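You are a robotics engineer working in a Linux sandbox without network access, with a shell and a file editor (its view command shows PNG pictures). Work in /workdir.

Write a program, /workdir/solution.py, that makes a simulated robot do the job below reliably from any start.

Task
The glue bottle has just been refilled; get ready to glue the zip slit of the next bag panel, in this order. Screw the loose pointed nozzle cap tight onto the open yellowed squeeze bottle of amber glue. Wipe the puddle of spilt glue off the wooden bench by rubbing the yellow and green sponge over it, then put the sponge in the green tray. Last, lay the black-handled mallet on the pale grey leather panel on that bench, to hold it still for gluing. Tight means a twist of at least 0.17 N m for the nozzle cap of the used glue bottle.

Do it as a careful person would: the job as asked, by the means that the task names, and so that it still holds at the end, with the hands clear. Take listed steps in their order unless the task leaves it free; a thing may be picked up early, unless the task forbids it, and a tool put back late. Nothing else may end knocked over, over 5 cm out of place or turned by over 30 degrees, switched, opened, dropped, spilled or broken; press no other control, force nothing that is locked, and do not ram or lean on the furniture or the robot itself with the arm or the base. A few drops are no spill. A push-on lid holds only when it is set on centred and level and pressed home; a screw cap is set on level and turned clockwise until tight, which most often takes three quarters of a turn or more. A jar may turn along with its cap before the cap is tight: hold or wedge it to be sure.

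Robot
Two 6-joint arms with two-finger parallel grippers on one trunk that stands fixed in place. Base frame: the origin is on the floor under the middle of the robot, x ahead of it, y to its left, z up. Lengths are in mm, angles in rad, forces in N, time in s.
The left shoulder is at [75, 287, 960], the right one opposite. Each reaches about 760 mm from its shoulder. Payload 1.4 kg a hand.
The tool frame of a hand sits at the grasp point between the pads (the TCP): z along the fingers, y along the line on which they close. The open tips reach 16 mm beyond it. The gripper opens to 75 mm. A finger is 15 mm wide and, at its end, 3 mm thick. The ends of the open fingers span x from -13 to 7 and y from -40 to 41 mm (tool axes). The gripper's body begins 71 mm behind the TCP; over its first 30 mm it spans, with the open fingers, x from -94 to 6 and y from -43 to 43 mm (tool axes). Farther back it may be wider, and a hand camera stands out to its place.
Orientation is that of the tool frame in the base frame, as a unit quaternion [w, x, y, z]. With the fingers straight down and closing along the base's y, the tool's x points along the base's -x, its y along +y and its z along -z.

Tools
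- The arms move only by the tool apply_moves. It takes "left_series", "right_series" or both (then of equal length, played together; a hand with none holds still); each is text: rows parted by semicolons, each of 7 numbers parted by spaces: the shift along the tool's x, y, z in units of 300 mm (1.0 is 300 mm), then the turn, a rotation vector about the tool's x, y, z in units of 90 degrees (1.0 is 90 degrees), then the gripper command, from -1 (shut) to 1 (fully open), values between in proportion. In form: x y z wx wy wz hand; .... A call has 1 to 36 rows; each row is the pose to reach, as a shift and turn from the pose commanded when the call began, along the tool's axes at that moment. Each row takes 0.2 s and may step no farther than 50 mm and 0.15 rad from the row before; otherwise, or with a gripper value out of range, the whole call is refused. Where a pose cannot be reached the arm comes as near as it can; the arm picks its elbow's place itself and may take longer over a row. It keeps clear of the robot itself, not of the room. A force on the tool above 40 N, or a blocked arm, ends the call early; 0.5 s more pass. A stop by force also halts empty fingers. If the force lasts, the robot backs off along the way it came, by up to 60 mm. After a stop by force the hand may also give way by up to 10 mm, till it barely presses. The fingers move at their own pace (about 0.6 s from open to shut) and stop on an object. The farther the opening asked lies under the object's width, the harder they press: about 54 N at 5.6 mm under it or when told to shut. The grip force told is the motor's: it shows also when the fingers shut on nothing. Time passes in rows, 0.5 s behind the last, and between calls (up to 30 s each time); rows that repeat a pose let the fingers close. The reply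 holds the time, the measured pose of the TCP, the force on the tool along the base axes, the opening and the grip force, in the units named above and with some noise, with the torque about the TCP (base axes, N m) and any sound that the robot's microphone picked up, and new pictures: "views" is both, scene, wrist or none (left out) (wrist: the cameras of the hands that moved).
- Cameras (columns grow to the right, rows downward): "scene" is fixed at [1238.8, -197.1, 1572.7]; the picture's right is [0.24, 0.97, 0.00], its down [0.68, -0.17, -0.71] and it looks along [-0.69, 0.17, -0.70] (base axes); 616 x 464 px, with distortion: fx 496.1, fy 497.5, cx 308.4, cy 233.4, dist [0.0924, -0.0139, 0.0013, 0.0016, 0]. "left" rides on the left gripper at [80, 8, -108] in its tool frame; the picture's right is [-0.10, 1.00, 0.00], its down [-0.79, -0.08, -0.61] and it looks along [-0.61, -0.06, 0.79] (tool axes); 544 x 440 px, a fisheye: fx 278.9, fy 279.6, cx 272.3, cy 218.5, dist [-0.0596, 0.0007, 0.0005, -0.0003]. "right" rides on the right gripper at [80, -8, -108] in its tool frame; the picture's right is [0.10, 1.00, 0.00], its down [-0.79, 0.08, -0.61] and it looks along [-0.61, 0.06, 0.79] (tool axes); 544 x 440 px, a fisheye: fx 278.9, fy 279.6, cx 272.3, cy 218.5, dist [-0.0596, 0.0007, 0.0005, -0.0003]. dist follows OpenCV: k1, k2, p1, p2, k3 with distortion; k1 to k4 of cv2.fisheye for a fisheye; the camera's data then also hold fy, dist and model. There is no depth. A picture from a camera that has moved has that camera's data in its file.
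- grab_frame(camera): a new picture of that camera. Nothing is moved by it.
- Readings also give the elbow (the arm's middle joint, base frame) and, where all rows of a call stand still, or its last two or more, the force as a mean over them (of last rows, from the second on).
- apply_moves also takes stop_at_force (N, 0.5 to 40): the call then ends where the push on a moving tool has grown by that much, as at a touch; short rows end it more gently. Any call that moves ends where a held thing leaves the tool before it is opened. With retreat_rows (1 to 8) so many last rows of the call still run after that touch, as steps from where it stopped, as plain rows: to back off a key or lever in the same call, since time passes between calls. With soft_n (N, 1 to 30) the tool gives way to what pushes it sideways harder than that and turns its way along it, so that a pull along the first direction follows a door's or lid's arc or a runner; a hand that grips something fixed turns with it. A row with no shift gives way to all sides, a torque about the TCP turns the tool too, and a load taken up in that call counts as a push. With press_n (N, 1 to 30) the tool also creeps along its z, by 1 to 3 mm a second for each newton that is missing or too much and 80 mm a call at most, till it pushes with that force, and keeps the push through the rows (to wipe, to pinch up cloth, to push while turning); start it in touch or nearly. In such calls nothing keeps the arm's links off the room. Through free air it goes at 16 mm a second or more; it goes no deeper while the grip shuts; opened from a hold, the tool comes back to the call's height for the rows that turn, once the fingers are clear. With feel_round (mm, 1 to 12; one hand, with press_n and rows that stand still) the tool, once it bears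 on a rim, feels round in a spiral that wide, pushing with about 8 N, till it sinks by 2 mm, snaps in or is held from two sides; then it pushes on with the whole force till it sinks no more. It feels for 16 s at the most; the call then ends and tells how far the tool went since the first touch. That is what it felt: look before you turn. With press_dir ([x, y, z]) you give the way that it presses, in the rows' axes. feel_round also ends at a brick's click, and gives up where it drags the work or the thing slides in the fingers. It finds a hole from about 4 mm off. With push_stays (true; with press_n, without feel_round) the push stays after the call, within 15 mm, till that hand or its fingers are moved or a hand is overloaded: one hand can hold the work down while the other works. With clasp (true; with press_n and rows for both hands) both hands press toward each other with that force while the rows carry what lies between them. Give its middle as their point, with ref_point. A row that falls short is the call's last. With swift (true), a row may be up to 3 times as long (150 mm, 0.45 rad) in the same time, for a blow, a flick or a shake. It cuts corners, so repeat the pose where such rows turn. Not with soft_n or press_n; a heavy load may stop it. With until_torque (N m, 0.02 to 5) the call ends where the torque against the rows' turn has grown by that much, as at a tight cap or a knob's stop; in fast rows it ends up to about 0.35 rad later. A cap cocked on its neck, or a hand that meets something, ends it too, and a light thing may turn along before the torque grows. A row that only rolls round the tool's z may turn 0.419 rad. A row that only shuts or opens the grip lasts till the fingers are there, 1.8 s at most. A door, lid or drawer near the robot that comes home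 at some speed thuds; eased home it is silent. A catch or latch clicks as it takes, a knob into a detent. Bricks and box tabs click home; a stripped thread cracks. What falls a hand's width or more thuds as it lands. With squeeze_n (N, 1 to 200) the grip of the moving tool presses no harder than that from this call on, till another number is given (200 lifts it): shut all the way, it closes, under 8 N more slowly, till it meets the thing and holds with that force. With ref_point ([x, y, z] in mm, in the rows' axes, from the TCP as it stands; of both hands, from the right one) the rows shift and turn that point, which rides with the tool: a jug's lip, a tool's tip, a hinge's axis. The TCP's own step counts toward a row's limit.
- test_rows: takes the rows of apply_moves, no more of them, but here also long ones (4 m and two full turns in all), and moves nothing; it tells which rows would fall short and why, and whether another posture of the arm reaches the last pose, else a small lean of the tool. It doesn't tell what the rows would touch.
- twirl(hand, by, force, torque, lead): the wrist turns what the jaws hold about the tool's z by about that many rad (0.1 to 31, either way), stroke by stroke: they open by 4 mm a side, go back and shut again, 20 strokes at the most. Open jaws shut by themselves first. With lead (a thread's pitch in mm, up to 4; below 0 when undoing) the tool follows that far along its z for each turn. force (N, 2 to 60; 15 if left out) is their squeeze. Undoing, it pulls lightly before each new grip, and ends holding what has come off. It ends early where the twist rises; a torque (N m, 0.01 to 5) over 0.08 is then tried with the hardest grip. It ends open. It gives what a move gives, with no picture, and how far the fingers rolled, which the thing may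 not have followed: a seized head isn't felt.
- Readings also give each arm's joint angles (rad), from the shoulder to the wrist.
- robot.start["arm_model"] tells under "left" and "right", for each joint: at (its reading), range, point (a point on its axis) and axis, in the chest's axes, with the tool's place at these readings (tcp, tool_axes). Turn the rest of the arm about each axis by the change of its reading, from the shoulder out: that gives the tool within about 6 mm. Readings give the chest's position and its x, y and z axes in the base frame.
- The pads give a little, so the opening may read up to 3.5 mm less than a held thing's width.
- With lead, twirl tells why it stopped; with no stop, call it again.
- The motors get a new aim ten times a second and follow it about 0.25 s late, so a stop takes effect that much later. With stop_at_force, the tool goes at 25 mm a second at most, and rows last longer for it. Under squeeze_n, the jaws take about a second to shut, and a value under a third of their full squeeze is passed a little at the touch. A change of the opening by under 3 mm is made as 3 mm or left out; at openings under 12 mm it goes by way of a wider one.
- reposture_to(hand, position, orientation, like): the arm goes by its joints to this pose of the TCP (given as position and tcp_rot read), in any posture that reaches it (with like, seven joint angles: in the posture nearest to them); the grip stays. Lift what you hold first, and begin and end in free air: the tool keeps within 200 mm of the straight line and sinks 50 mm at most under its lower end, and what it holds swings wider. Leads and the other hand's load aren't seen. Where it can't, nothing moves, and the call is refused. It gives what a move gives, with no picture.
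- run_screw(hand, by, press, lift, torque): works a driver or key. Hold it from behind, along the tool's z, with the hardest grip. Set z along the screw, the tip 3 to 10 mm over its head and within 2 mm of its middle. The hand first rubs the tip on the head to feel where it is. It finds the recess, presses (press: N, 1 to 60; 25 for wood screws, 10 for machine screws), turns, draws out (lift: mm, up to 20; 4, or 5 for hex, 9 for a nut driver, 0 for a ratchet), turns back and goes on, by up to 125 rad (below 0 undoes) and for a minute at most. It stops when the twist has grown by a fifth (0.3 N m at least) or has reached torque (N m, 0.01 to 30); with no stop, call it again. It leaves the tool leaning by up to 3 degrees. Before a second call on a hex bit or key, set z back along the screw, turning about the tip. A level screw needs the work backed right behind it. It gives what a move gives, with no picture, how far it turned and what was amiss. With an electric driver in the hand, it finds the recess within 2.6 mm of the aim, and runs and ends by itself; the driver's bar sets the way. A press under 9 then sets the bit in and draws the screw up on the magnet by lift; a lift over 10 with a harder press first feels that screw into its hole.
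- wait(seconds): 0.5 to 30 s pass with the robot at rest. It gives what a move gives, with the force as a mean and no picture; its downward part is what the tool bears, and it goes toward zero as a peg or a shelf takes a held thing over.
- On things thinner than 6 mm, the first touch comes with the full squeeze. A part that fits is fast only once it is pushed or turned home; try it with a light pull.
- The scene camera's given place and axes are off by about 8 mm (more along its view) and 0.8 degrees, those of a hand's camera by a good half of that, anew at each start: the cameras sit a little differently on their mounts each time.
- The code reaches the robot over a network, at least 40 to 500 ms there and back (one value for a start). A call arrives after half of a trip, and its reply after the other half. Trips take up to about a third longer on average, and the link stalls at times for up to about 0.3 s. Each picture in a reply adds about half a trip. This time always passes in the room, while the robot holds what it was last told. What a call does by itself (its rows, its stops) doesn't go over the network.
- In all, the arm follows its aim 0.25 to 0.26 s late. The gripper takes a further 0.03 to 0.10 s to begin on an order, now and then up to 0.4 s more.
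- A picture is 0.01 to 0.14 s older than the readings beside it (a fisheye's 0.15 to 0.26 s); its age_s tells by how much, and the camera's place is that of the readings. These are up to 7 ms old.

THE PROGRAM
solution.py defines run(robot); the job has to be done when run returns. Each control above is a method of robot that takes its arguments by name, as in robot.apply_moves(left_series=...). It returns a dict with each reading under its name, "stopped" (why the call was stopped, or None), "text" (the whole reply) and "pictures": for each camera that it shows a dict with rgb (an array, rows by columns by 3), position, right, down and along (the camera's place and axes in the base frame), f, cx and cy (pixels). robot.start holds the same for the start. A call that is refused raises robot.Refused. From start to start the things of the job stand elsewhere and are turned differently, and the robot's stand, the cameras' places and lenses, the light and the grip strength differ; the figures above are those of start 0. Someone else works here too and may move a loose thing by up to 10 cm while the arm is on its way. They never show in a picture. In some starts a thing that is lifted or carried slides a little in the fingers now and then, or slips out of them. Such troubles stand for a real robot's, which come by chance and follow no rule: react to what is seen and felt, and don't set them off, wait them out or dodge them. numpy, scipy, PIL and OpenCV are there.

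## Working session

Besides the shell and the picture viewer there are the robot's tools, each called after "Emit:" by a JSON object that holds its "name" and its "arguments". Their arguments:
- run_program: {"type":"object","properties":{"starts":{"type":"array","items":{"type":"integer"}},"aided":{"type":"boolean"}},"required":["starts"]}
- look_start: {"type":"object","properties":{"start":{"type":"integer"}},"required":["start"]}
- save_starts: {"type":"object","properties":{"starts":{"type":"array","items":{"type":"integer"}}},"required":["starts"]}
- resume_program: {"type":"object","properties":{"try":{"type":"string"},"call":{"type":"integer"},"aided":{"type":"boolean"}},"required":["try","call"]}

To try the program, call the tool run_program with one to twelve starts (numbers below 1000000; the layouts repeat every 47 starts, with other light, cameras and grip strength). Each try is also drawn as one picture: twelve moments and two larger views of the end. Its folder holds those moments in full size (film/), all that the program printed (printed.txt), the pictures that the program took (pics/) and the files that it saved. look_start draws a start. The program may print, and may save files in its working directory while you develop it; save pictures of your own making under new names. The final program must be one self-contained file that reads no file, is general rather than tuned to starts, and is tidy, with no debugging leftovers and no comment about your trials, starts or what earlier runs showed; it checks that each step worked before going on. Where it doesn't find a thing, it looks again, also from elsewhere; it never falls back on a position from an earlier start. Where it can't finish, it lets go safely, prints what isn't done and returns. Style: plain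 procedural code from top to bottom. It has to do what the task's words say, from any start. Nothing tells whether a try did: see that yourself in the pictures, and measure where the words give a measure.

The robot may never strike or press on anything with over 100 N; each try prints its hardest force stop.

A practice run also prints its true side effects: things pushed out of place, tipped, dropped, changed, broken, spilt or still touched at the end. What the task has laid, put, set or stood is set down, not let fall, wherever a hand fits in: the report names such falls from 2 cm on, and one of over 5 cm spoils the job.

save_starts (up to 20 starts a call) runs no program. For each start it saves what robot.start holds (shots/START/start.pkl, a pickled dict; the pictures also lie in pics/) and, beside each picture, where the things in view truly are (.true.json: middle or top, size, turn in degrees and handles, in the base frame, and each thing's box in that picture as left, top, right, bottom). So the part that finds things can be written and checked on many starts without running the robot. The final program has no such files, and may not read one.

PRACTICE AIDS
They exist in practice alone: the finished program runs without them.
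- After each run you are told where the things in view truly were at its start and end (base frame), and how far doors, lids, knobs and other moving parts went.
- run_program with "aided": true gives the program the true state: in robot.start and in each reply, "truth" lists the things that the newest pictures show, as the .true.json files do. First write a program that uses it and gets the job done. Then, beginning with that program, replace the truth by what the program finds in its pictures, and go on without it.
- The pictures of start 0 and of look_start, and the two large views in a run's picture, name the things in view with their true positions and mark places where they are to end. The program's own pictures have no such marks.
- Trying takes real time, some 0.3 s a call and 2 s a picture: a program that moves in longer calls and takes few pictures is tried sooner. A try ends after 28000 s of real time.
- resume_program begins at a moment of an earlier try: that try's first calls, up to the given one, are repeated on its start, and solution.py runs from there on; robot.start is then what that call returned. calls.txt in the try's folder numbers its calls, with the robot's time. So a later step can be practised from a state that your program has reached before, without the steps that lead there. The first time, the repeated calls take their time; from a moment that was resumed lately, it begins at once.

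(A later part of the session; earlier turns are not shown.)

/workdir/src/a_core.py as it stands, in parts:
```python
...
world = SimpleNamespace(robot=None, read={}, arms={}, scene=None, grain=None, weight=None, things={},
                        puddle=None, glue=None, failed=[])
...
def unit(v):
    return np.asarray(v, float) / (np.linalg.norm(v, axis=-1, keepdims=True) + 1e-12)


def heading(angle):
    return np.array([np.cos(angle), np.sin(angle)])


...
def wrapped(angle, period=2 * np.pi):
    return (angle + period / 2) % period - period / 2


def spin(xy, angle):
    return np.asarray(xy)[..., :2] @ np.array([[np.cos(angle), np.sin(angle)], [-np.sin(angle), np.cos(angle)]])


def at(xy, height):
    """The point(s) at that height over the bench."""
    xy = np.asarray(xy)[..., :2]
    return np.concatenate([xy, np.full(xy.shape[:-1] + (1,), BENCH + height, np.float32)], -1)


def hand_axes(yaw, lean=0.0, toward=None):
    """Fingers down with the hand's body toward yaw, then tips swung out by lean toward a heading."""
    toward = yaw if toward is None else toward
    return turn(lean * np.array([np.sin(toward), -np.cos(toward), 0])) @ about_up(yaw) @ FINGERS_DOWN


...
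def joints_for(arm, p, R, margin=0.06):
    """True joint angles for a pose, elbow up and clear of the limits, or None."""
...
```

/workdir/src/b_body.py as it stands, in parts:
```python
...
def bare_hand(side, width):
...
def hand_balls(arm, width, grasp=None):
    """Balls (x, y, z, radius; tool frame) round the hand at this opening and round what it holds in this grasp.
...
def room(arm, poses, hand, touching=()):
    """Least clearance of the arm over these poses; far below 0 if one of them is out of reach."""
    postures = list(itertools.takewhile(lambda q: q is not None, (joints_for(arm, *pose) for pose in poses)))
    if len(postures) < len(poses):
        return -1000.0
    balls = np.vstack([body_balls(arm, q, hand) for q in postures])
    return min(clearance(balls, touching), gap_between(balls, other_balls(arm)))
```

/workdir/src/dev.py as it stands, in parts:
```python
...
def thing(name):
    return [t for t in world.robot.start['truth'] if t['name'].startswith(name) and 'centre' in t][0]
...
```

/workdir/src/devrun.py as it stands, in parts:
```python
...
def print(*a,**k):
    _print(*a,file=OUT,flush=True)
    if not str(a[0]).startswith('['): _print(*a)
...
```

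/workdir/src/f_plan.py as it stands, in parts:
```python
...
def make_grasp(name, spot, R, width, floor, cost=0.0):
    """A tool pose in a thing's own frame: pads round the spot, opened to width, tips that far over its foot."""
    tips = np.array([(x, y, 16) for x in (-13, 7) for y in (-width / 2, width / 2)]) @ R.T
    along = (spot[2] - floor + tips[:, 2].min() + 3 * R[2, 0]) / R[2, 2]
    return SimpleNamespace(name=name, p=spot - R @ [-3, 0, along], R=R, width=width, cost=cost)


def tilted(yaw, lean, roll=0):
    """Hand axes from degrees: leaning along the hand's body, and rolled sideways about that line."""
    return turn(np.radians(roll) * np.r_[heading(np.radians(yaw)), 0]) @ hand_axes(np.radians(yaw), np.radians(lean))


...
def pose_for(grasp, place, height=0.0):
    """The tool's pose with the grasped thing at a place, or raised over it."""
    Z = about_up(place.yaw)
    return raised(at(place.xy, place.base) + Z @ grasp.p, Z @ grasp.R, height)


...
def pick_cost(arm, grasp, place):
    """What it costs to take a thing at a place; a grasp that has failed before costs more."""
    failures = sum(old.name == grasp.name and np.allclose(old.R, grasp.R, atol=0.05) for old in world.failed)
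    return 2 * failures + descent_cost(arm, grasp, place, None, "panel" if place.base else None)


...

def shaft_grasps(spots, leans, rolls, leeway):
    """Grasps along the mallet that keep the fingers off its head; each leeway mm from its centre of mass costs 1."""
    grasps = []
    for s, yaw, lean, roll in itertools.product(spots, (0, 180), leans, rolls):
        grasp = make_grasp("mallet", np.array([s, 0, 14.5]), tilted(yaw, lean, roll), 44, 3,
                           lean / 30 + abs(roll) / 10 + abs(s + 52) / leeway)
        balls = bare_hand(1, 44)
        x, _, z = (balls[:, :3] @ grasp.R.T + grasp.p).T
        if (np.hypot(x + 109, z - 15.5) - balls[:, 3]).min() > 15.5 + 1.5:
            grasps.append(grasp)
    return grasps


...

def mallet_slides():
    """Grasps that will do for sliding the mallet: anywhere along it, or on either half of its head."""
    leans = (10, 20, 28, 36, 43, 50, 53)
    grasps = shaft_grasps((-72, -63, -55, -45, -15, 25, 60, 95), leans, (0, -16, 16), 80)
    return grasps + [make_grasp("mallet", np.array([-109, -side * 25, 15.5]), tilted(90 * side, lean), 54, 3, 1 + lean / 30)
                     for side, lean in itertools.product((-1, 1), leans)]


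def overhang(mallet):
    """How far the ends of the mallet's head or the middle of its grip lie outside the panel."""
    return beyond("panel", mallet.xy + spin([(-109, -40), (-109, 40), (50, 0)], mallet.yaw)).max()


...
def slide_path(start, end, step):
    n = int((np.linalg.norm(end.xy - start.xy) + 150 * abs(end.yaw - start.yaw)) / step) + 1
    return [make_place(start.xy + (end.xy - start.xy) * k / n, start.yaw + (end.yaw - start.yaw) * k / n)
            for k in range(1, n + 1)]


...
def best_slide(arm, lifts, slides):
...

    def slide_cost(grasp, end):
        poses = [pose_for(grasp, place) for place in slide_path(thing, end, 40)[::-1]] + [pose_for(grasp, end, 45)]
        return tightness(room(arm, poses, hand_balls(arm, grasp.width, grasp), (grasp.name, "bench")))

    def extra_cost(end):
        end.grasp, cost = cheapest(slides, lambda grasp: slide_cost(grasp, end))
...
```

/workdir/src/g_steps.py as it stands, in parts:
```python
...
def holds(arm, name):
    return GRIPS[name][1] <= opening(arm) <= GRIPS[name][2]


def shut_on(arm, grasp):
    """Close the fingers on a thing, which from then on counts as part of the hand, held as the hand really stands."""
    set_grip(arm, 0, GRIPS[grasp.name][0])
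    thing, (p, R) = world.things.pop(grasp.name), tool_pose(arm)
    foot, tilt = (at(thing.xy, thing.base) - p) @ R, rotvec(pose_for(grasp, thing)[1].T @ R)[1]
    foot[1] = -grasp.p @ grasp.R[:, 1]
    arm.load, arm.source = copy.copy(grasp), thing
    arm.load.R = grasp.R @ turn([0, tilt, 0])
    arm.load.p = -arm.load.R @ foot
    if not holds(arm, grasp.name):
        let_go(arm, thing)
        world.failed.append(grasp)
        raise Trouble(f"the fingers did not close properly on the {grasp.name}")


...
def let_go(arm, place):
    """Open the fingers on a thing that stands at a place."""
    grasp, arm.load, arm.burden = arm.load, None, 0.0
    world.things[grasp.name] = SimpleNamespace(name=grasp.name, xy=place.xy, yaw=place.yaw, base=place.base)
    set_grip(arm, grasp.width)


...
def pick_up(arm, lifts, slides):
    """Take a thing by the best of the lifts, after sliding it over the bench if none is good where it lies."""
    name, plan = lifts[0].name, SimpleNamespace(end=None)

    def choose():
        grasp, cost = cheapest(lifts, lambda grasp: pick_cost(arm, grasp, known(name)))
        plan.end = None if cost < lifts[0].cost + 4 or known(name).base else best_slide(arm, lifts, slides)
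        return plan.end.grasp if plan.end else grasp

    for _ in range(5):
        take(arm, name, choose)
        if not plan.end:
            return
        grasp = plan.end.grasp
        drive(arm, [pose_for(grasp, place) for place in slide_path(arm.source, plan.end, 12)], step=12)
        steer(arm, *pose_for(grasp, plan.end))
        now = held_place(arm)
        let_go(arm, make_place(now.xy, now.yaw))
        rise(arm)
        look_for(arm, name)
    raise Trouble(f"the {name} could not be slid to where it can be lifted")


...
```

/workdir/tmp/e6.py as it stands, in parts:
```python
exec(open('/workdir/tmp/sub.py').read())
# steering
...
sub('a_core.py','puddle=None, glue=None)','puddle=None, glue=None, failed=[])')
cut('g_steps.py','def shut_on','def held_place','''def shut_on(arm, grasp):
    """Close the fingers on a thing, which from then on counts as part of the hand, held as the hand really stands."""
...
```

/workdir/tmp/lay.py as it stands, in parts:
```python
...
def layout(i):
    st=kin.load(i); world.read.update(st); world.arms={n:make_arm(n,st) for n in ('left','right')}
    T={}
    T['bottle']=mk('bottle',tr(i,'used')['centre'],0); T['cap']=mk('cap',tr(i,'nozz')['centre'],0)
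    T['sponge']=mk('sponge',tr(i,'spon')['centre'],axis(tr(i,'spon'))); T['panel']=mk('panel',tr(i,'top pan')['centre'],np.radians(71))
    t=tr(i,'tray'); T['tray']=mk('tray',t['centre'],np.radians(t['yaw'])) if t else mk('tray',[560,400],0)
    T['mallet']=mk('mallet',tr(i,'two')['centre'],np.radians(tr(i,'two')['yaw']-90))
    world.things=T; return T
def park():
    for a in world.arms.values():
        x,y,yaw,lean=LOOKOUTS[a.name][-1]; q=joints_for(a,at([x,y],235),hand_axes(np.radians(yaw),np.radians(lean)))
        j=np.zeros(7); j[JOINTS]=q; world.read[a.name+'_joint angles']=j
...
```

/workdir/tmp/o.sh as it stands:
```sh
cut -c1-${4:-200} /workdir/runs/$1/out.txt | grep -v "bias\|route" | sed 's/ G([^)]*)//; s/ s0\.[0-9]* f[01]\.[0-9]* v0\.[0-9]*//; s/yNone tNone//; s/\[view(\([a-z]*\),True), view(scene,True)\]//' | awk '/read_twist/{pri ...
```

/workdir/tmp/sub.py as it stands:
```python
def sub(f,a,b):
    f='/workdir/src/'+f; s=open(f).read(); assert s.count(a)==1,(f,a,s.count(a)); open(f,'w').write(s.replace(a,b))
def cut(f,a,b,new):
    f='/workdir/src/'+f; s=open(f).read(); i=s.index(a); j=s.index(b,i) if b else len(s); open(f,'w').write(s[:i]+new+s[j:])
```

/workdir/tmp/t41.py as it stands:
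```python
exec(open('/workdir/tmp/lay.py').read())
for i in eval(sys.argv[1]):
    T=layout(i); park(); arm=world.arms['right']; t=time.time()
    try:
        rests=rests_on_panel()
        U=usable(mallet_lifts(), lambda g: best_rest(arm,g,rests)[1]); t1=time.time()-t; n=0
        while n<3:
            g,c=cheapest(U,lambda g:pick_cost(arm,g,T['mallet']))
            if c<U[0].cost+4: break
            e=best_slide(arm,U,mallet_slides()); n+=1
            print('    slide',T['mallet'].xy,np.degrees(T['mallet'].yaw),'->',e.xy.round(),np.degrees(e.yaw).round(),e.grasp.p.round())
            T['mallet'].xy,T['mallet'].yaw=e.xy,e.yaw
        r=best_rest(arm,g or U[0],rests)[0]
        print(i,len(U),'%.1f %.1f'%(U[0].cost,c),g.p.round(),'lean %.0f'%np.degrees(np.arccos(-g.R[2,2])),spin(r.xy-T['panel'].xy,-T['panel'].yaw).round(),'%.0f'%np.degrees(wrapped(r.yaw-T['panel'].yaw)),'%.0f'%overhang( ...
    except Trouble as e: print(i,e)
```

```bash
cd /workdir && cat > tmp/t60.py <<'E'
exec(open('/workdir/tmp/lay.py').read())
for i in range(47):
    T=layout(i); m=T['mallet']; p=T['panel']; b=np.array([60,-300])
    head=m.xy-109*heading(m.yaw); end=m.xy+120*heading(m.yaw)
    print(i,'mal',m.xy,'yaw %.0f'%np.degrees(wrapped(m.yaw)),'r head %.0f com %.0f end %.0f'%tuple(np.linalg.norm(x-b) for x in (head,m.xy-50*heading(m.yaw),end)),'panel',p.xy,'r %.0f  rl %.0f'%(np.linalg.norm(p.xy-b),np.linalg.norm(p.xy-[60,300])))
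E
python tmp/t60.py; sh tmp/o.sh 026_start57 | tail -40
```

```text
0 mal [ 715. -285.] yaw 110 r head 698 com 673 end 627 panel [700.  14.] r 713  rl 701
1 mal [ 680. -264.] yaw -19 r head 522 com 575 end 733 panel [600.  14.] r 625  rl 611
2 mal [ 798. -305.] yaw 27 r head 643 com 694 end 846 panel [700.  14.] r 713  rl 701
3 mal [ 691. -289.] yaw 38 r head 548 com 592 end 731 panel [650. -36.] r 646  rl 679
4 mal [ 685. -332.] yaw 48 r head 564 com 596 end 708 panel [700. -36.] r 692  rl 723
5 mal [ 675. -235.] yaw 83 r head 603 com 609 end 656 panel [650.  14.] r 668  rl 656
6 mal [ 624. -309.] yaw -116 r head 618 com 587 end 525 panel [700.  14.] r 713  rl 701
7 mal [ 671. -324.] yaw 9 r head 505 com 563 end 730 panel [650.  14.] r 668  rl 656
8 mal [ 563. -487.] yaw -108 r head 543 com 537 end 555 panel [650. -36.] r 646  rl 679
9 mal [ 799. -340.] yaw -47 r head 666 com 705 end 831 panel [650.  14.] r 668  rl 656
10 mal [ 828. -248.] yaw 21 r head 666 com 722 end 885 panel [700.  14.] r 713  rl 701
11 mal [ 602. -378.] yaw -60 r head 488 com 518 end 629 panel [650.  14.] r 668  rl 656
12 mal [ 717. -301.] yaw 37 r head 574 com 618 end 756 panel [650. -36.] r 646  rl 679
13 mal [ 647. -332.] yaw -124 r head 651 com 615 end 536 panel [650.  14.] r 668  rl 656
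14 mal [ 618. -212.] yaw 141 r head 643 com 600 end 493 panel [650.  64.] r 693  rl 635
15 mal [ 680. -283.] yaw 93 r head 632 com 623 end 629 panel [650. -36.] r 646  rl 679
16 mal [ 488. -517.] yaw -94 r head 449 com 463 end 538 panel [600. -36.] r 601  rl 636
17 mal [ 613. -198.] yaw 70 r head 516 com 539 end 632 panel [600.  64.] r 651  rl 589
18 mal [ 579. -247.] yaw 114 r head 565 com 539 end 498 panel [650.  14.] r 668  rl 656
19 mal [ 668. -372.] yaw 10 r head 509 com 565 end 728 panel [600. -36.] r 601  rl 636
20 mal [ 736. -406.] yaw 5 r head 579 com 636 end 801 panel [650. -36.] r 646  rl 679
21 mal [ 751. -195.] yaw -5 r head 594 com 650 end 816 panel [650.  64.] r 693  rl 635
22 mal [ 660. -305.] yaw -143 r head 690 com 640 end 510 panel [650.  14.] r 668  rl 656
23 mal [ 697. -235.] yaw -22 r head 546 com 597 end 749 panel [650.  64.] r 693  rl 635
24 mal [ 628. -455.] yaw -11 r head 480 com 539 end 708 panel [600. -36.] r 601  rl 636
25 mal [ 767. -346.] yaw 22 r head 612 com 664 end 818 panel [650.  14.] r 668  rl 656
26 mal [ 549. -394.] yaw -79 r head 468 com 482 end 554 panel [650.  64.] r 693  rl 635
27 mal [ 649. -524.] yaw -90 r head 600 com 614 end 682 panel [700.  14.] r 713  rl 701
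28 mal [ 603. -505.] yaw -102 r head 574 com 575 end 610 panel [700. -36.] r 692  rl 723
29 mal [ 821. -299.] yaw -6 r head 653 com 711 end 880 panel [650.  64.] r 693  rl 635
30 mal [ 567. -488.] yaw -63 r head 466 com 505 end 634 panel [600.  14.] r 625  rl 611
31 mal [ 620. -314.] yaw -111 r head 605 com 579 end 532 panel [650.  14.] r 668  rl 656
32 mal [ 738. -367.] yaw -12 r head 573 com 632 end 801 panel [650.  64.] r 693  rl 635
33 mal [ 615. -320.] yaw -95 r head 571 com 560 end 562 panel [650.  14.] r 668  rl 656
34 mal [ 762. -366.] yaw 7 r head 599 com 656 end 823 panel [650.  14.] r 668  rl 656
35 mal [ 593. -279.] yaw 102 r head 562 com 544 end 527 panel [600.  14.] r 625  rl 611
36 mal [ 566. -254.] yaw 4 r head 399 com 458 end 628 panel [600.  64.] r 651  rl 589
37 mal [ 533. -339.] yaw -94 r head 486 com 477 end 491 panel [650.  14.] r 668  rl 656
38 mal [ 653. -306.] yaw -146 r head 686 com 635 end 499 panel [650.  14.] r 668  rl 656
39 mal [ 567. -279.] yaw -152 r head 608 com 553 end 403 panel [600.  14.] r 625  rl 611
40 mal [ 731. -274.] yaw -29 r head 581 com 629 end 777 panel [700.  14.] r 713  rl 701
41 mal [ 558. -410.] yaw -120 r head 553 com 527 end 487 panel [600.  14.] r 625  rl 611
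42 mal [ 678. -235.] yaw 26 r head 520 com 575 end 735 panel [600.  14.] r 625  rl 611
43 mal [ 633. -181.] yaw 62 r head 522 com 555 end 668 panel [650.  64.] r 693  rl 635
44 mal [ 527. -466.] yaw -66 r head 428 com 463 end 585 panel [600.  14.] r 625  rl 611
45 mal [ 565. -239.] yaw 72 r head 473 com 490 end 570 panel [600.  14.] r 625  rl 611
46 mal [ 668. -350.] yaw 77 r head 604 com 605 end 639 panel [700. -36.] r 692  rl 723
 trayP([478.5 397.6] 84 b0) true [480, 400, 772] y84.0 t0
 panelP([692.7  14.3] 71 b0) true [700, 14, 763] 
 capP([ 545. -228.] 0 b106) true [546, -227, 898] y178.0 t0
 malletP([ 824.7 -248.6] 19 b0) true [828, -248, 772] y111.0 t2
[] 3.3s
[401] usable  -> [G(mallet p[-25.  -0.  19.] z[-0.77  0.   -0.64] c7.0),, G(mallet p[-62.   0.  18.] z[ 0.8  0.  -0.6] c7.5), G(mallet p[-77.   0.
[401] best_slide  -> P([ 785.7 -280. ] 19 b0)  
[405] check_on mallet  -> 2.65 bot:- tra:- pan:0.87/1.00 mal:0.63/1.00 now P([ 826.1 -250. ] 20 b0) true [828, -248, 772] y111.0 t2 
[407] lower right P([ 826.1 -250. ] 20 b0) [55, 42] -> 42.87 tcp[ 723.9 -280.4   67. ] op44.2 F[-8.3, -0.2, 0.6] [828, -248, 772
[409] check_on mallet  -> 0.98 bot:- tra:- pan:0.87/1.00 mal:0.58/1.00 now P([ 825.4 -250.7] 20 b0) true [828, -248, 772] y111.0 t2 1.7s
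[415] lower right P([ 825.4 -250.7] 20 b0) [30, 20, 10, 4, 0] -> 8.63 tcp[ 746.3 -277.6   32.7] op44.0 F[3.7, -0.1, 3.7] [828, -
the fingers met something on the way down to the mallet; trying again
[434] take_stock  -> None bottleP([ 545. -228.] 0 b0) true [546, -227, 819] y-128.0 t0
 trayP([478.6 397.6] 84 b0) true [480, 400, 772] y84.0 t0
 panelP([692.7  14.4] 71 b0) true [700, 14, 763] 
 capP([ 545. -228.] 0 b106) true [546, -227, 898] y178.0 t0
 malletP([ 824.9 -248.6] 19 b0) true [828, -248, 772] y111.0 t2
[] 3.6s
[434] usable  -> [G(mallet p[-25.  -0.  19.] z[-0.77  0.   -0.64] c7.0),, G(mallet p[-62.   0.  18.] z[ 0.8  0.  -0.6] c7.5), G(mallet p[-77.   0.
[434] best_slide  -> P([ 785.9 -279.9] 19 b0)  
[438] check_on mallet  -> 2.21 bot:- tra:- pan:0.87/1.00 mal:0.64/1.00 now P([ 825.8 -250. ] 20 b0) true [828, -248, 772] y111.0 t2 
[440] lower right P([ 825.8 -250. ] 20 b0) [55, 42] -> 40.17 tcp[ 722.4 -278.1   64.3] op44.0 F[-8.2, -0.3, 0.9] [828, -248, 772
[442] check_on mallet  -> 0.76 bot:- tra:- pan:0.87/1.00 mal:0.59/1.00 now P([ 825.4 -250.6] 20 b0) true [828, -248, 772] y111.0 t2 1.5s
[448] lower right P([ 825.4 -250.6] 20 b0) [30, 20, 10, 4, 0] -> 7.42 tcp[ 746.6 -277.4   31.5] op44.0 F[-8.1, -0.7, 4.1] [828, 
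the fingers met something on the way down to the mallet; trying again
[467] take_stock  -> None bottleP([ 545.1 -227.9] 0 b0) true [546, -227, 819] y-128.0 t0
 trayP([478.5 397.6] 84 b0) true [480, 400, 772] y84.0 t0
 panelP([692.7  14.3] 71 b0) true [700, 14, 763] 
 capP([ 545.1 -227.9] 0 b106) true [546, -227, 898] y178.0 t0
 malletP([ 824.8 -248.5] 20 b0) true [827, -248, 772] y111.0 t2
[] 3.3s
[467] usable  -> [G(mallet p[-25.  -0.  19.] z[-0.77  0.   -0.64] c7.0),, G(mallet p[-62.   0.  18.] z[ 0.8  0.  -0.6] c7.5), G(mallet p[-77.   0.
[467] best_slide  -> P([ 785.9 -279.9] 20 b0)  
[471] check_on mallet  -> 2.03 bot:- tra:- pan:0.87/1.00 mal:0.64/1.00 now P([ 825.6 -249.9] 20 b0) true [827, -248, 772] y111.0 t2 
[473] lower right P([ 825.6 -249.9] 20 b0) [55, 42] -> 42.38 tcp[ 722.5 -279.3   66.5] op44.0 F[-14.6, -0.2, 1.9] [827, -248, 77
[475] check_on mallet  -> 0.65 bot:- tra:- pan:0.87/1.00 mal:0.59/1.00 now P([ 825.3 -250.4] 20 b0) true [827, -248, 772] y111.0 t2 1.7s
[481] lower right P([ 825.3 -250.4] 20 b0) [30, 20, 10, 4, 0] -> 8.50 tcp[ 747.6 -276.2   32.6] op44.0 F[-1.9, -0.8, 1.4] [827, 
the fingers met something on the way down to the mallet; giving up
Stopped because the fingers met something on the way down to the mallet. Not done: laying the mallet on the panel.
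[487] cpu 292 pictures 116 time 1098.9
```

```bash
cd /workdir && cat > tmp/t61.py <<'E'
exec(open('/workdir/tmp/lay.py').read())
T=layout(10); park(); arm=world.arms['right']
print(arm.limits, arm.links, arm.points[0])
for lean in (0,10,20,30,36,41,46,50,53,56,60,70,80):
    out=[]
    for h in (20,45,90):
        r=500
        while joints_for(arm,at([60+r,-300],h),hand_axes(0,np.radians(lean))) is not None: r+=1
        out.append(r)
    q=joints_for(arm,at([60+out[0]-1,-300],20),hand_axes(0,np.radians(lean)))
    print(lean,out,q)
for g in mallet_slides():
    if abs(g.R[2,1])<0.01 and g.p[0]<-30 and g.R[0,2]>0: 
        p,R=pose_for(g,T['mallet']); q=joints_for(arm,p,R)
        print(g.p.round(),'%.0f'%np.degrees(np.arccos(-g.R[2,2])),'r %.0f'%np.linalg.norm(p[:2]-[60,-300]),q is not None and room(arm,[(p,R)],hand_balls(arm,44),('mallet','bench')),pick_cost(arm,g,T['mallet']))
E
python tmp/t61.py; grep -rn "0\.38" old/src1/*.py | head
```

```text
[[-2.58  3.02]
 [-1.54  2.06]
 [ 0.03  3.05]
 [-1.54  1.54]
 [ 0.03  3.11]
 [-2.06  2.06]] [ 20.02-959.8j  170.06-201.95j 247.69 +47.36j  31.65 +66.93j] [  60.04 -299.81  918.9 ]
0 [500, 500, 500] None
10 [530, 526, 516] [-0.    1.37  0.4   1.2   1.57 -0.  ]
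20 [573, 569, 559] [-0.    1.38  0.39  1.02  1.57 -0.  ]
30 [615, 612, 603] [-0.    1.39  0.41  0.82  1.57 -0.  ]
36 [640, 637, 629] [-0.    1.42  0.38  0.71  1.57 -0.  ]
41 [659, 657, 650] [-0.    1.43  0.41  0.59  1.57 -0.  ]
46 [677, 676, 670] [-0.    1.44  0.43  0.47  1.57 -0.  ]
50 [691, 690, 685] [-0.    1.47  0.42  0.38  1.57 -0.  ]
53 [701, 700, 696] [-0.    1.49  0.4   0.32  1.57 -0.  ]
56 [710, 710, 707] [-0.    1.51  0.41  0.25  1.57 -0.  ]
60 [721, 722, 719] [-0.    1.53  0.41  0.15  1.57 -0.  ]
70 [743, 745, 746] [-0.    1.6   0.41 -0.09  1.57 -0.  ]
80 [500, 760, 764] None
[-76.   0.  20.] 10 r 697 False inf
[-77.   0.  20.] 20 r 696 False inf
[-79.   0.  20.] 28 r 695 False inf
[-80.   0.  20.] 36 r 694 False inf
[-67.   0.  20.] 10 r 706 False inf
[-68.   0.  20.] 20 r 705 False inf
[-70.   0.  20.] 28 r 704 False inf
[-71.   0.  20.] 36 r 702 False inf
[-72.   0.  19.] 43 r 702 False inf
[-73.   0.  19.] 50 r 701 False inf
[-59.   0.  20.] 10 r 714 False inf
[-60.   0.  20.] 20 r 712 False inf
[-62.   0.  20.] 28 r 711 False inf
[-63.   0.  20.] 36 r 710 False inf
[-64.   0.  19.] 43 r 709 False inf
[-65.   0.  19.] 50 r 708 False inf
[-65.   0.  18.] 53 r 708 False inf
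[-49.   0.  20.] 10 r 723 False inf
[-50.   0.  20.] 20 r 722 False inf
[-52.   0.  20.] 28 r 721 False inf
[-53.   0.  20.] 36 r 720 False inf
[-54.   0.  19.] 43 r 719 False inf
[-55.   0.  19.] 50 r 718 False inf
[-55.   0.  18.] 53 r 717 False inf
[-109.   29.   20.] 10 r 657 False inf
[-109.   30.   20.] 20 r 657 False inf
[-109.   31.   20.] 28 r 656 False inf
[-109.   32.   20.] 36 r 656 False inf
[-109.   33.   19.] 43 r 656 False inf
[-109.   33.   19.] 50 r 656 False inf
[-109.   34.   18.] 53 r 656 False inf
[-109.  -29.   20.] 10 r 677 False inf
[-109.  -30.   20.] 20 r 677 False inf
[-109.  -31.   20.] 28 r 678 False inf
[-109.  -32.   20.] 36 r 678 False inf
[-109.  -33.   19.] 43 r 678 False inf
[-109.  -33.   19.] 50 r 678 False inf
[-109.  -34.   18.] 53 r 679 False inf
old/src1/a_core.py:121:    tan = (red > 0.03) & (red < 0.38) & (yellow > 0.2) & (yellow < 0.75) & (soft[..., 0] > np.log(120))
old/src1/a_core.py:237:    low[2] = max(low[2], 0.38)
```

```bash
cd /workdir && ls runs | tail -30 && cat tmp/v.py && python tmp/v.py 026_start57 404 408 405 409; grep -h "shut_on.*mallet" runs/*/out.txt | cut -c1-200
```

```text
016_start103
016_start104
016_start105
016_start94
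016_start95
016_start96
016_start97
016_start98
016_start99
017_start0
018_start0
019_start3
020_start39
020_start5
021_start3
022_start3
023_start3
024_start3
025_start0
025_start10
025_start2
025_start27
025_start4
025_start5
026_start47
026_start49
026_start52
026_start53
026_start57
026_start58
exec(open('/workdir/tmp/off.py').read())
L=loadlog(sys.argv[1]); ims=[]
for c in sys.argv[2:]:
    v=L['by'][int(c)]; im=cv2.resize(v.rgb[:,:,::-1],(544,440)); cv2.putText(im,f'{v.name} {v.call}',(4,14),0,0.5,(0,0,255),1); ims.append(im)
grid(ims,min(3,len(ims)))
[326] shut_on right G(mallet p[-60.   0.  20.] z[ 0.57  0.   -0.82] c2.0) -> None tcp[ 645.7 -320.4   21.5] op13.7 F[-5.4, 1.2, 0.1] [689, -289, 773] y127.0 t2 
[400] shut_on right G(mallet p[-109.  -31.   20.] z[ 0.    0.47 -0.88] c1.9) -> None tcp[ 633.9 -407.2   20. ] op30.6 F[-4.8, 1.1, -0.3] [648, -523, 773] y0.0 t2 
[421] shut_on right G(mallet p[-61.   0.  19.] z[ 0.72  0.   -0.69] c3.7) -> None tcp[ 632.1 -454.    19.6] op13.3 F[-1.7, -0.5, 0.3] [646, -521, 772] y22.0 t2 
[345] shut_on right G(mallet p[-61.   0.  19.] z[ 0.72  0.   -0.69] c2.9) -> None tcp[ 651.8 -357.5   18.9] op13.3 F[1.8, -0.7, -0.1] [685, -332, 772] y138.0 t2 
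```

View /workdir/tmp/m.png

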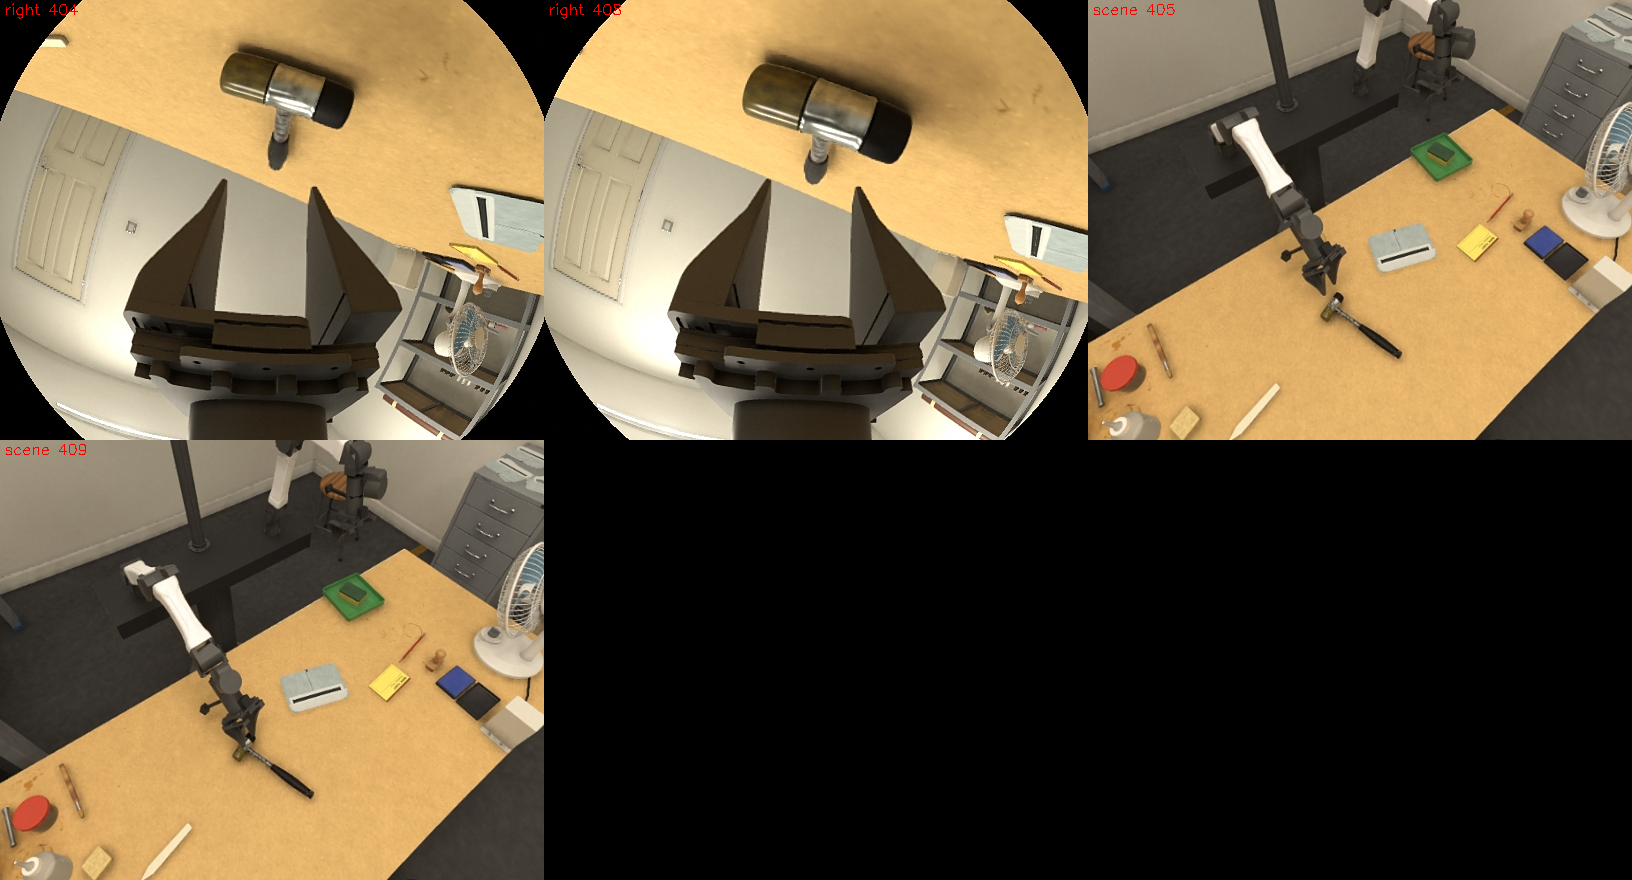

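```bash
cd /workdir && python - <<'E'
exec(open('/workdir/tmp/sub.py').read())
cut('src/f_plan.py','def shaft_grasps','def mallet_slides','''def shaft_grasps(spots, leans, rolls, floors, leeway):
    """Grasps along the mallet that keep the fingers off its head; each leeway mm from its centre of mass costs 1."""
    grasps = []
    for s, yaw, lean, roll, floor in itertools.product(spots, (0, 180), leans, rolls, floors):
        grasp = make_grasp("mallet", np.array([s, 0, 14.5]), tilted(yaw, lean, roll), 44 - abs(roll) / 2, floor,
                           lean / 30 + abs(roll) / 6 + abs(s + 52) / leeway + (floor - 3) / 3)
        balls = bare_hand(1, 44)
        x, _, z = (balls[:, :3] @ grasp.R.T + grasp.p).T
        if (np.hypot(x + 109, z - 15.5) - balls[:, 3]).min() > 15.5 + 1.5:
            grasps.append(grasp)
    return grasps


def mallet_lifts():
    return shaft_grasps((-35, -52, -60, -66), (12, 20, 28, 35, 41, 46, 50, 53), (0, -14, 14), [3], 12)


''')
sub('src/f_plan.py','''    grasps = shaft_grasps((-72, -63, -55, -45, -15, 25, 60, 95), leans, (0, -16, 16), 80)
''','''    grasps = shaft_grasps((-72, -63, -55, -45, -15, 25, 60, 95), leans, (0, -16, 16), [3], 80)
    grasps += shaft_grasps((-78, -72, -66, -60, -54), (46, 50, 53, 56), [0], [8], 80)
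''')
E
cat tmp/sub.py; sed -i "s/'lean %.0f'%np.degrees(np.arccos(-g.R\[2,2\]))/'lean %.0f roll %.0f'%(np.degrees(np.arccos(-g.R[2,2])),np.degrees(g.R[2,1]))/" tmp/t41.py; python tmp/t41.py "(0,10,2,6,27,28,29,40,46)"
```

```text
def sub(f,a,b):
    f='/workdir/src/'+f; s=open(f).read(); assert s.count(a)==1,(f,a,s.count(a)); open(f,'w').write(s.replace(a,b))
def cut(f,a,b,new):
    f='/workdir/src/'+f; s=open(f).read(); i=s.index(a); j=s.index(b,i) if b else len(s); open(f,'w').write(s[:i]+new+s[j:])
    slide [ 715. -285.] -250.00000000000003 -> [ 683. -380.] -310.0 [-109.   33.   19.]
    slide [ 682.96 -379.73] -310.0 -> [ 639. -403.] -310.0 [-109.   30.   20.]
    slide [ 638.69 -402.98] -310.0 -> [ 639. -403.] -330.0 [-63.   0.  20.]
0 3 9.9 15.6 [-74.   0.  19.] lean 50 roll 0 [10. 40.] 0 9 1.6s 5.2sTraceback (most recent call last):
  File "<stdin>", line 2, in <module>
  File "<string>", line 4, in cut
FileNotFoundError: [Errno 2] No such file or directory: '/workdir/src/src/f_plan.py'
Traceback (most recent call last):
  File "/workdir/tmp/t41.py", line 11, in <module>
    print('    slide',T['mallet'].xy,np.degrees(T['mallet'].yaw),'->',e.xy.round(),np.degrees(e.yaw).round(),e.grasp.p.round())
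                                                                      ^^^^
AttributeError: 'NoneType' object has no attribute 'xy'
```

```bash
cd /workdir && python - <<'E'
exec(open('/workdir/tmp/sub.py').read())
cut('f_plan.py','def shaft_grasps','def mallet_slides','''def shaft_grasps(spots, leans, rolls, floors, leeway):
    """Grasps along the mallet that keep the fingers off its head; each leeway mm from its centre of mass costs 1."""
    grasps = []
    for s, yaw, lean, roll, floor in itertools.product(spots, (0, 180), leans, rolls, floors):
        grasp = make_grasp("mallet", np.array([s, 0, 14.5]), tilted(yaw, lean, roll), 44 - abs(roll) / 2, floor,
                           lean / 30 + abs(roll) / 6 + abs(s + 52) / leeway + (floor - 3) / 3)
        balls = bare_hand(1, 44)
        x, _, z = (balls[:, :3] @ grasp.R.T + grasp.p).T
        if (np.hypot(x + 109, z - 15.5) - balls[:, 3]).min() > 15.5 + 1.5:
            grasps.append(grasp)
    return grasps


def mallet_lifts():
    return shaft_grasps((-35, -52, -60, -66), (12, 20, 28, 35, 41, 46, 50, 53), (0, -14, 14), [3], 12)


''')
sub('f_plan.py','''    grasps = shaft_grasps((-72, -63, -55, -45, -15, 25, 60, 95), leans, (0, -16, 16), 80)
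''','''    grasps = shaft_grasps((-72, -63, -55, -45, -15, 25, 60, 95), leans, (0, -16, 16), [3], 80)
    grasps += shaft_grasps((-78, -72, -66, -60, -54), (46, 50, 53, 56), [0], [8], 80)
''')
E
python tmp/t41.py "(0,10,2,6,27,28,29,40,46)"
```

```text
    slide [ 715. -285.] -250.00000000000003 -> [ 675. -315.] -290.0 [-109.   33.   19.]
0 8 5.2 8.3 [-67.   2.  23.] lean 51 roll -14 [20. 10.] 0 -18 3.6s 5.2sTraceback (most recent call last):
  File "/workdir/tmp/t41.py", line 11, in <module>
    print('    slide',T['mallet'].xy,np.degrees(T['mallet'].yaw),'->',e.xy.round(),np.degrees(e.yaw).round(),e.grasp.p.round())
                                                                      ^^^^
AttributeError: 'NoneType' object has no attribute 'xy'
```

```bash
cd /workdir && cat > tmp/t61.py <<'E'
exec(open('/workdir/tmp/lay.py').read())
T=layout(10); park(); arm=world.arms['right']
for g in shaft_grasps((-84,-78, -72, -66, -60, -54), (46, 50, 53, 56), [0], [8], 80):
    if abs(g.R[2,1])<0.01 and g.p[0]<-30 and g.R[0,2]>0: 
        p,R=pose_for(g,T['mallet']); q=joints_for(arm,p,R)
        print(g.p.round(),'%.0f'%np.degrees(np.arccos(-g.R[2,2])),'r %.0f'%np.linalg.norm(p[:2]-[60,-300]),[round(room(arm,[pose_for(g,T['mallet'],h)],hand_balls(arm,44),('mallet','bench')),1) for h in (0,20,45,70)],pick_cost(arm,g,T['mallet']))
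E
python tmp/t61.py
```

```text
[-80.   0.  24.] 46 r 693 [-1000.0, -1000.0, -1000.0, np.float64(83.5)] inf
[-74.   0.  24.] 46 r 699 [-1000.0, -1000.0, -1000.0, -1000.0] inf
[-76.   0.  24.] 50 r 698 [-1000.0, -1000.0, -1000.0, np.float64(81.5)] inf
[-77.   0.  23.] 53 r 697 [-1000.0, -1000.0, np.float64(53.3), np.float64(78.3)] inf
[-68.   0.  24.] 46 r 705 [-1000.0, -1000.0, -1000.0, -1000.0] inf
[-70.   0.  24.] 50 r 704 [-1000.0, -1000.0, -1000.0, np.float64(81.5)] inf
[-71.   0.  23.] 53 r 703 [-1000.0, -1000.0, np.float64(53.3), np.float64(78.3)] inf
[-72.   0.  23.] 56 r 702 [-1000.0, -1000.0, np.float64(45.4), np.float64(70.4)] inf
```

```bash
cd /workdir && cat > tmp/t61.py <<'E'
exec(open('/workdir/tmp/lay.py').read())
T=layout(10); park(); arm=world.arms['right']
out=[]
for s,yaw,lean,roll,floor in itertools.product((-84,-78,-72,-66,-60),(0,-10,-18),(43,46,50,53,56),(0,-8,8,-16,16),(3,5.5,8)):
    w=36
    if floor+w/2*np.sin(np.radians(abs(roll)))>8.6: continue
    g=make_grasp("mallet", np.array([s, 0, 14.5]), tilted(yaw, lean, roll), w, floor)
    balls = bare_hand(1, w); x,_,z=(balls[:, :3] @ g.R.T + g.p).T
    head=(np.hypot(x + 109, z - 15.5) - balls[:, 3]).min()-15.5
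    if head<0: continue
    p,R=pose_for(g,T['mallet']); m=-1
    while m<30 and joints_for(arm,p+[m+1,0,0],R) is not None: m+=1
    if m>=0: out.append((m,s,yaw,lean,roll,floor,round(head,1),round(room(arm,[(p,R)],hand_balls(arm,w),('mallet','bench')),1)))
for o in sorted(out)[::-1]: print(*o)
E
python tmp/t61.py
```

```text
16 -60 -10 56 -8 5.5 0.4 1.4
14 -60 -18 56 -8 5.5 0.1 1.4
13 -60 -18 56 -16 3 0.4 2.2
12 -60 -10 56 -8 3 0.0 -1.1
6 -60 -10 53 -8 5.5 2.9 8.2
4 -60 0 56 0 8 0.3 0.4
4 -60 -18 53 -8 5.5 2.0 9.2
3 -60 -18 53 -16 3 3.2 6.6
2 -60 -10 53 -8 3 2.5 5.7
1 -60 0 56 0 5.5 0.9 -2.1
1 -60 -18 53 -8 3 1.5 6.4
1 -66 -10 50 -8 5.5 1.0 10.6
```

```bash
cd /workdir && python - <<'E'
exec(open('/workdir/tmp/sub.py').read())
cut('f_plan.py','def shaft_grasps','def overhang','''def shaft_grasps(spots, leans, leeway):
    """Grasps along the mallet that keep the fingers off its head; each leeway mm from its centre of mass costs 1."""
    grasps = []
    for s, yaw, lean, roll in itertools.product(spots, (0, 180), leans, (0, -14, 14)):
        grasp = make_grasp("mallet", np.array([s, 0, 14.5]), tilted(yaw, lean, roll), 44 - abs(roll) / 2, 3,
                           lean / 30 + abs(roll) / 6 + abs(s + 52) / leeway)
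        balls = bare_hand(1, 44)
        x, _, z = (balls[:, :3] @ grasp.R.T + grasp.p).T
        if (np.hypot(x + 109, z - 15.5) - balls[:, 3]).min() > 15.5 + 1.5:
            grasps.append(grasp)
    return grasps


def mallet_lifts():
    return shaft_grasps((-35, -52, -60, -66), (12, 20, 28, 35, 41, 46, 50, 53), 12)


def mallet_slides():
    """Ways to slide the mallet: held anywhere along it or by half of its head, or with shut fingers hooked over that."""
    grasps = shaft_grasps((-72, -63, -55, -45, -15, 25, 60, 95), (10, 20, 28, 36, 43, 50), 80)
    for side, lean in itertools.product((-1, 1), (10, 20, 28, 36, 43, 50)):
        grasps.append(make_grasp("mallet", np.array([-109, -25 * side, 15.5]), tilted(90 * side, lean), 54, 3, 1 + lean / 30))
    for side, yaw, lean in itertools.product((-22, 22), (0, -20, 20, -40, 40), (42, 48, 53, 58)):
        R = tilted(yaw, lean)
        grasps.append(SimpleNamespace(name="mallet", p=[-92, side, 24] - R @ [7, 0, 16], R=R, width=0,
                                      cost=5 + lean / 30 + abs(yaw) / 30))
    return grasps


''')
sub('f_plan.py','''    def slide_cost(grasp, end):
''','''    def slide_cost(grasp, end):
        pull = unit(spin(thing.xy - end.xy, -thing.yaw)) @ unit(grasp.R[:2, 2])
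        if not grasp.width and (end.yaw != thing.yaw or pull < 0.75):      # a hook can only draw straight back
            return np.inf
''')
sub('g_steps.py','''    if not holds(arm, grasp.name):
        let_go(arm, thing)''','''    if grasp.width and not holds(arm, grasp.name):
        let_go(arm, thing)''')
sub('g_steps.py','''slide_path(arm.source, plan.end, 12)], step=12)''','''slide_path(arm.source, plan.end, 12)], press=1, rub=2, step=12)''')
E
sed -i "s/e.grasp.p.round())/e.grasp.p.round(),e.grasp.width)/; s/while n<3/while n<4/" tmp/t41.py
(timeout 560 python tmp/t41.py "range(0,47,2)" > tmp/t41a.txt 2>&1 & timeout 560 python tmp/t41.py "(1,9,21,23,25,27,29,43,5,13)" > tmp/t41b.txt 2>&1; wait); cat tmp/t41a.txt tmp/t41b.txt | cut -c1-130
```

```text
    slide [ 715. -285.] -250.00000000000003 -> [ 675. -315.] -290.0 [-109.   33.   19.] 54
0 8 5.2 8.3 [-67.   2.  23.] lean 51 roll -14 [20. 10.] 0 -18 3.8s 5.3s
2 22 4.8 7.9 [-67.   2.  23.] lean 51 roll -14 [20. 10.] 0 -18 3.0s 3.0s
4 38 3.9 6.5 [-66.   2.  23.] lean 48 roll -14 [30. 10.] 0 -22 3.0s 3.0s
    slide [ 624. -309.] -116.00000000000001 -> [ 624. -309.] -136.0 [-7. -0. 20.] 44.0
    slide [ 624. -309.] -136.0 -> [ 624. -309.] -156.0 [-47.  -0.  20.] 44.0
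    slide [ 624. -309.] -156.00000000000003 -> [ 624. -309.] -136.0 [-47.  -0.  20.] 44.0
    slide [ 624. -309.] -136.0 -> [ 624. -309.] -156.0 [-47.  -0.  20.] 44.0
Traceback (most recent call last):
  File "/workdir/tmp/t41.py", line 14, in <module>
    print(i,len(U),'%.1f %.1f'%(U[0].cost,c),g.p.round(),'lean %.0f roll %.0f'%(np.degrees(np.arccos(-g.R[2,2])),np.degrees(g.R[2,
                                             ^^^
AttributeError: 'NoneType' object has no attribute 'p'
1 93 1.2 1.4 [-60.   0.  20.] lean 35 roll 0 [30. 10.] 0 -22 3.2s 3.2s
    slide [ 799. -340.] -47.0 -> [ 749. -337.] -27.0 [-109.  -33.   19.] 54
9 53 1.9 3.7 [-61.   0.  19.] lean 46 roll 0 [20. 10.] 0 -18 3.2s 4.6s
21 44 3.7 5.7 [-61.   0.  19.] lean 46 roll 0 [20.  7.] -8 -10 2.9s 3.0s
    slide [ 697. -235.] -22.0 -> [ 697. -235.] -2.0 [-23.   0.  20.] 44.0
23 41 3.7 5.6 [-64.   2.  24.] lean 43 roll -14 [30. 10.] 0 -22 3.0s 7.2s
25 56 1.9 3.7 [-61.   0.  19.] lean 46 roll 0 [20. 10.] 0 -18 2.9s 2.9s
    slide [ 649. -524.] -90.0 -> [ 649. -524.] -50.0 [-109.  -31.   20.] 54
27 26 6.4 9.0 [-66.   2.  23.] lean 48 roll -14 [29. -8.] -16 -12 3.1s 4.9s
    slide [ 821. -299.] -6.000000000000001 -> [ 771. -299.] -6.0 [-73.   0.  19.] 44.0
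29 44 3.7 5.6 [-64.   2.  24.] lean 43 roll -14 [30. 10.] 0 -22 2.8s 4.5s
43 44 3.7 5.6 [-64.   2.  24.] lean 43 roll -14 [30. 10.] 0 -22 3.0s 3.0s
    slide [ 675. -235.] 83.0 -> [ 675. -235.] 63.0 [-109.   31.   20.] 54
5 55 1.9 3.7 [-61.   0.  19.] lean 46 roll 0 [20. 10.] 0 -18 3.2s 7.8s
    slide [ 647. -332.] -124.0 -> [ 697. -365.] -44.0 [-109.  -33.   19.] 54
13 56 1.9 3.7 [-61.   0.  19.] lean 46 roll 0 [20. 10.] 0 -18 3.1s 8.6s
```

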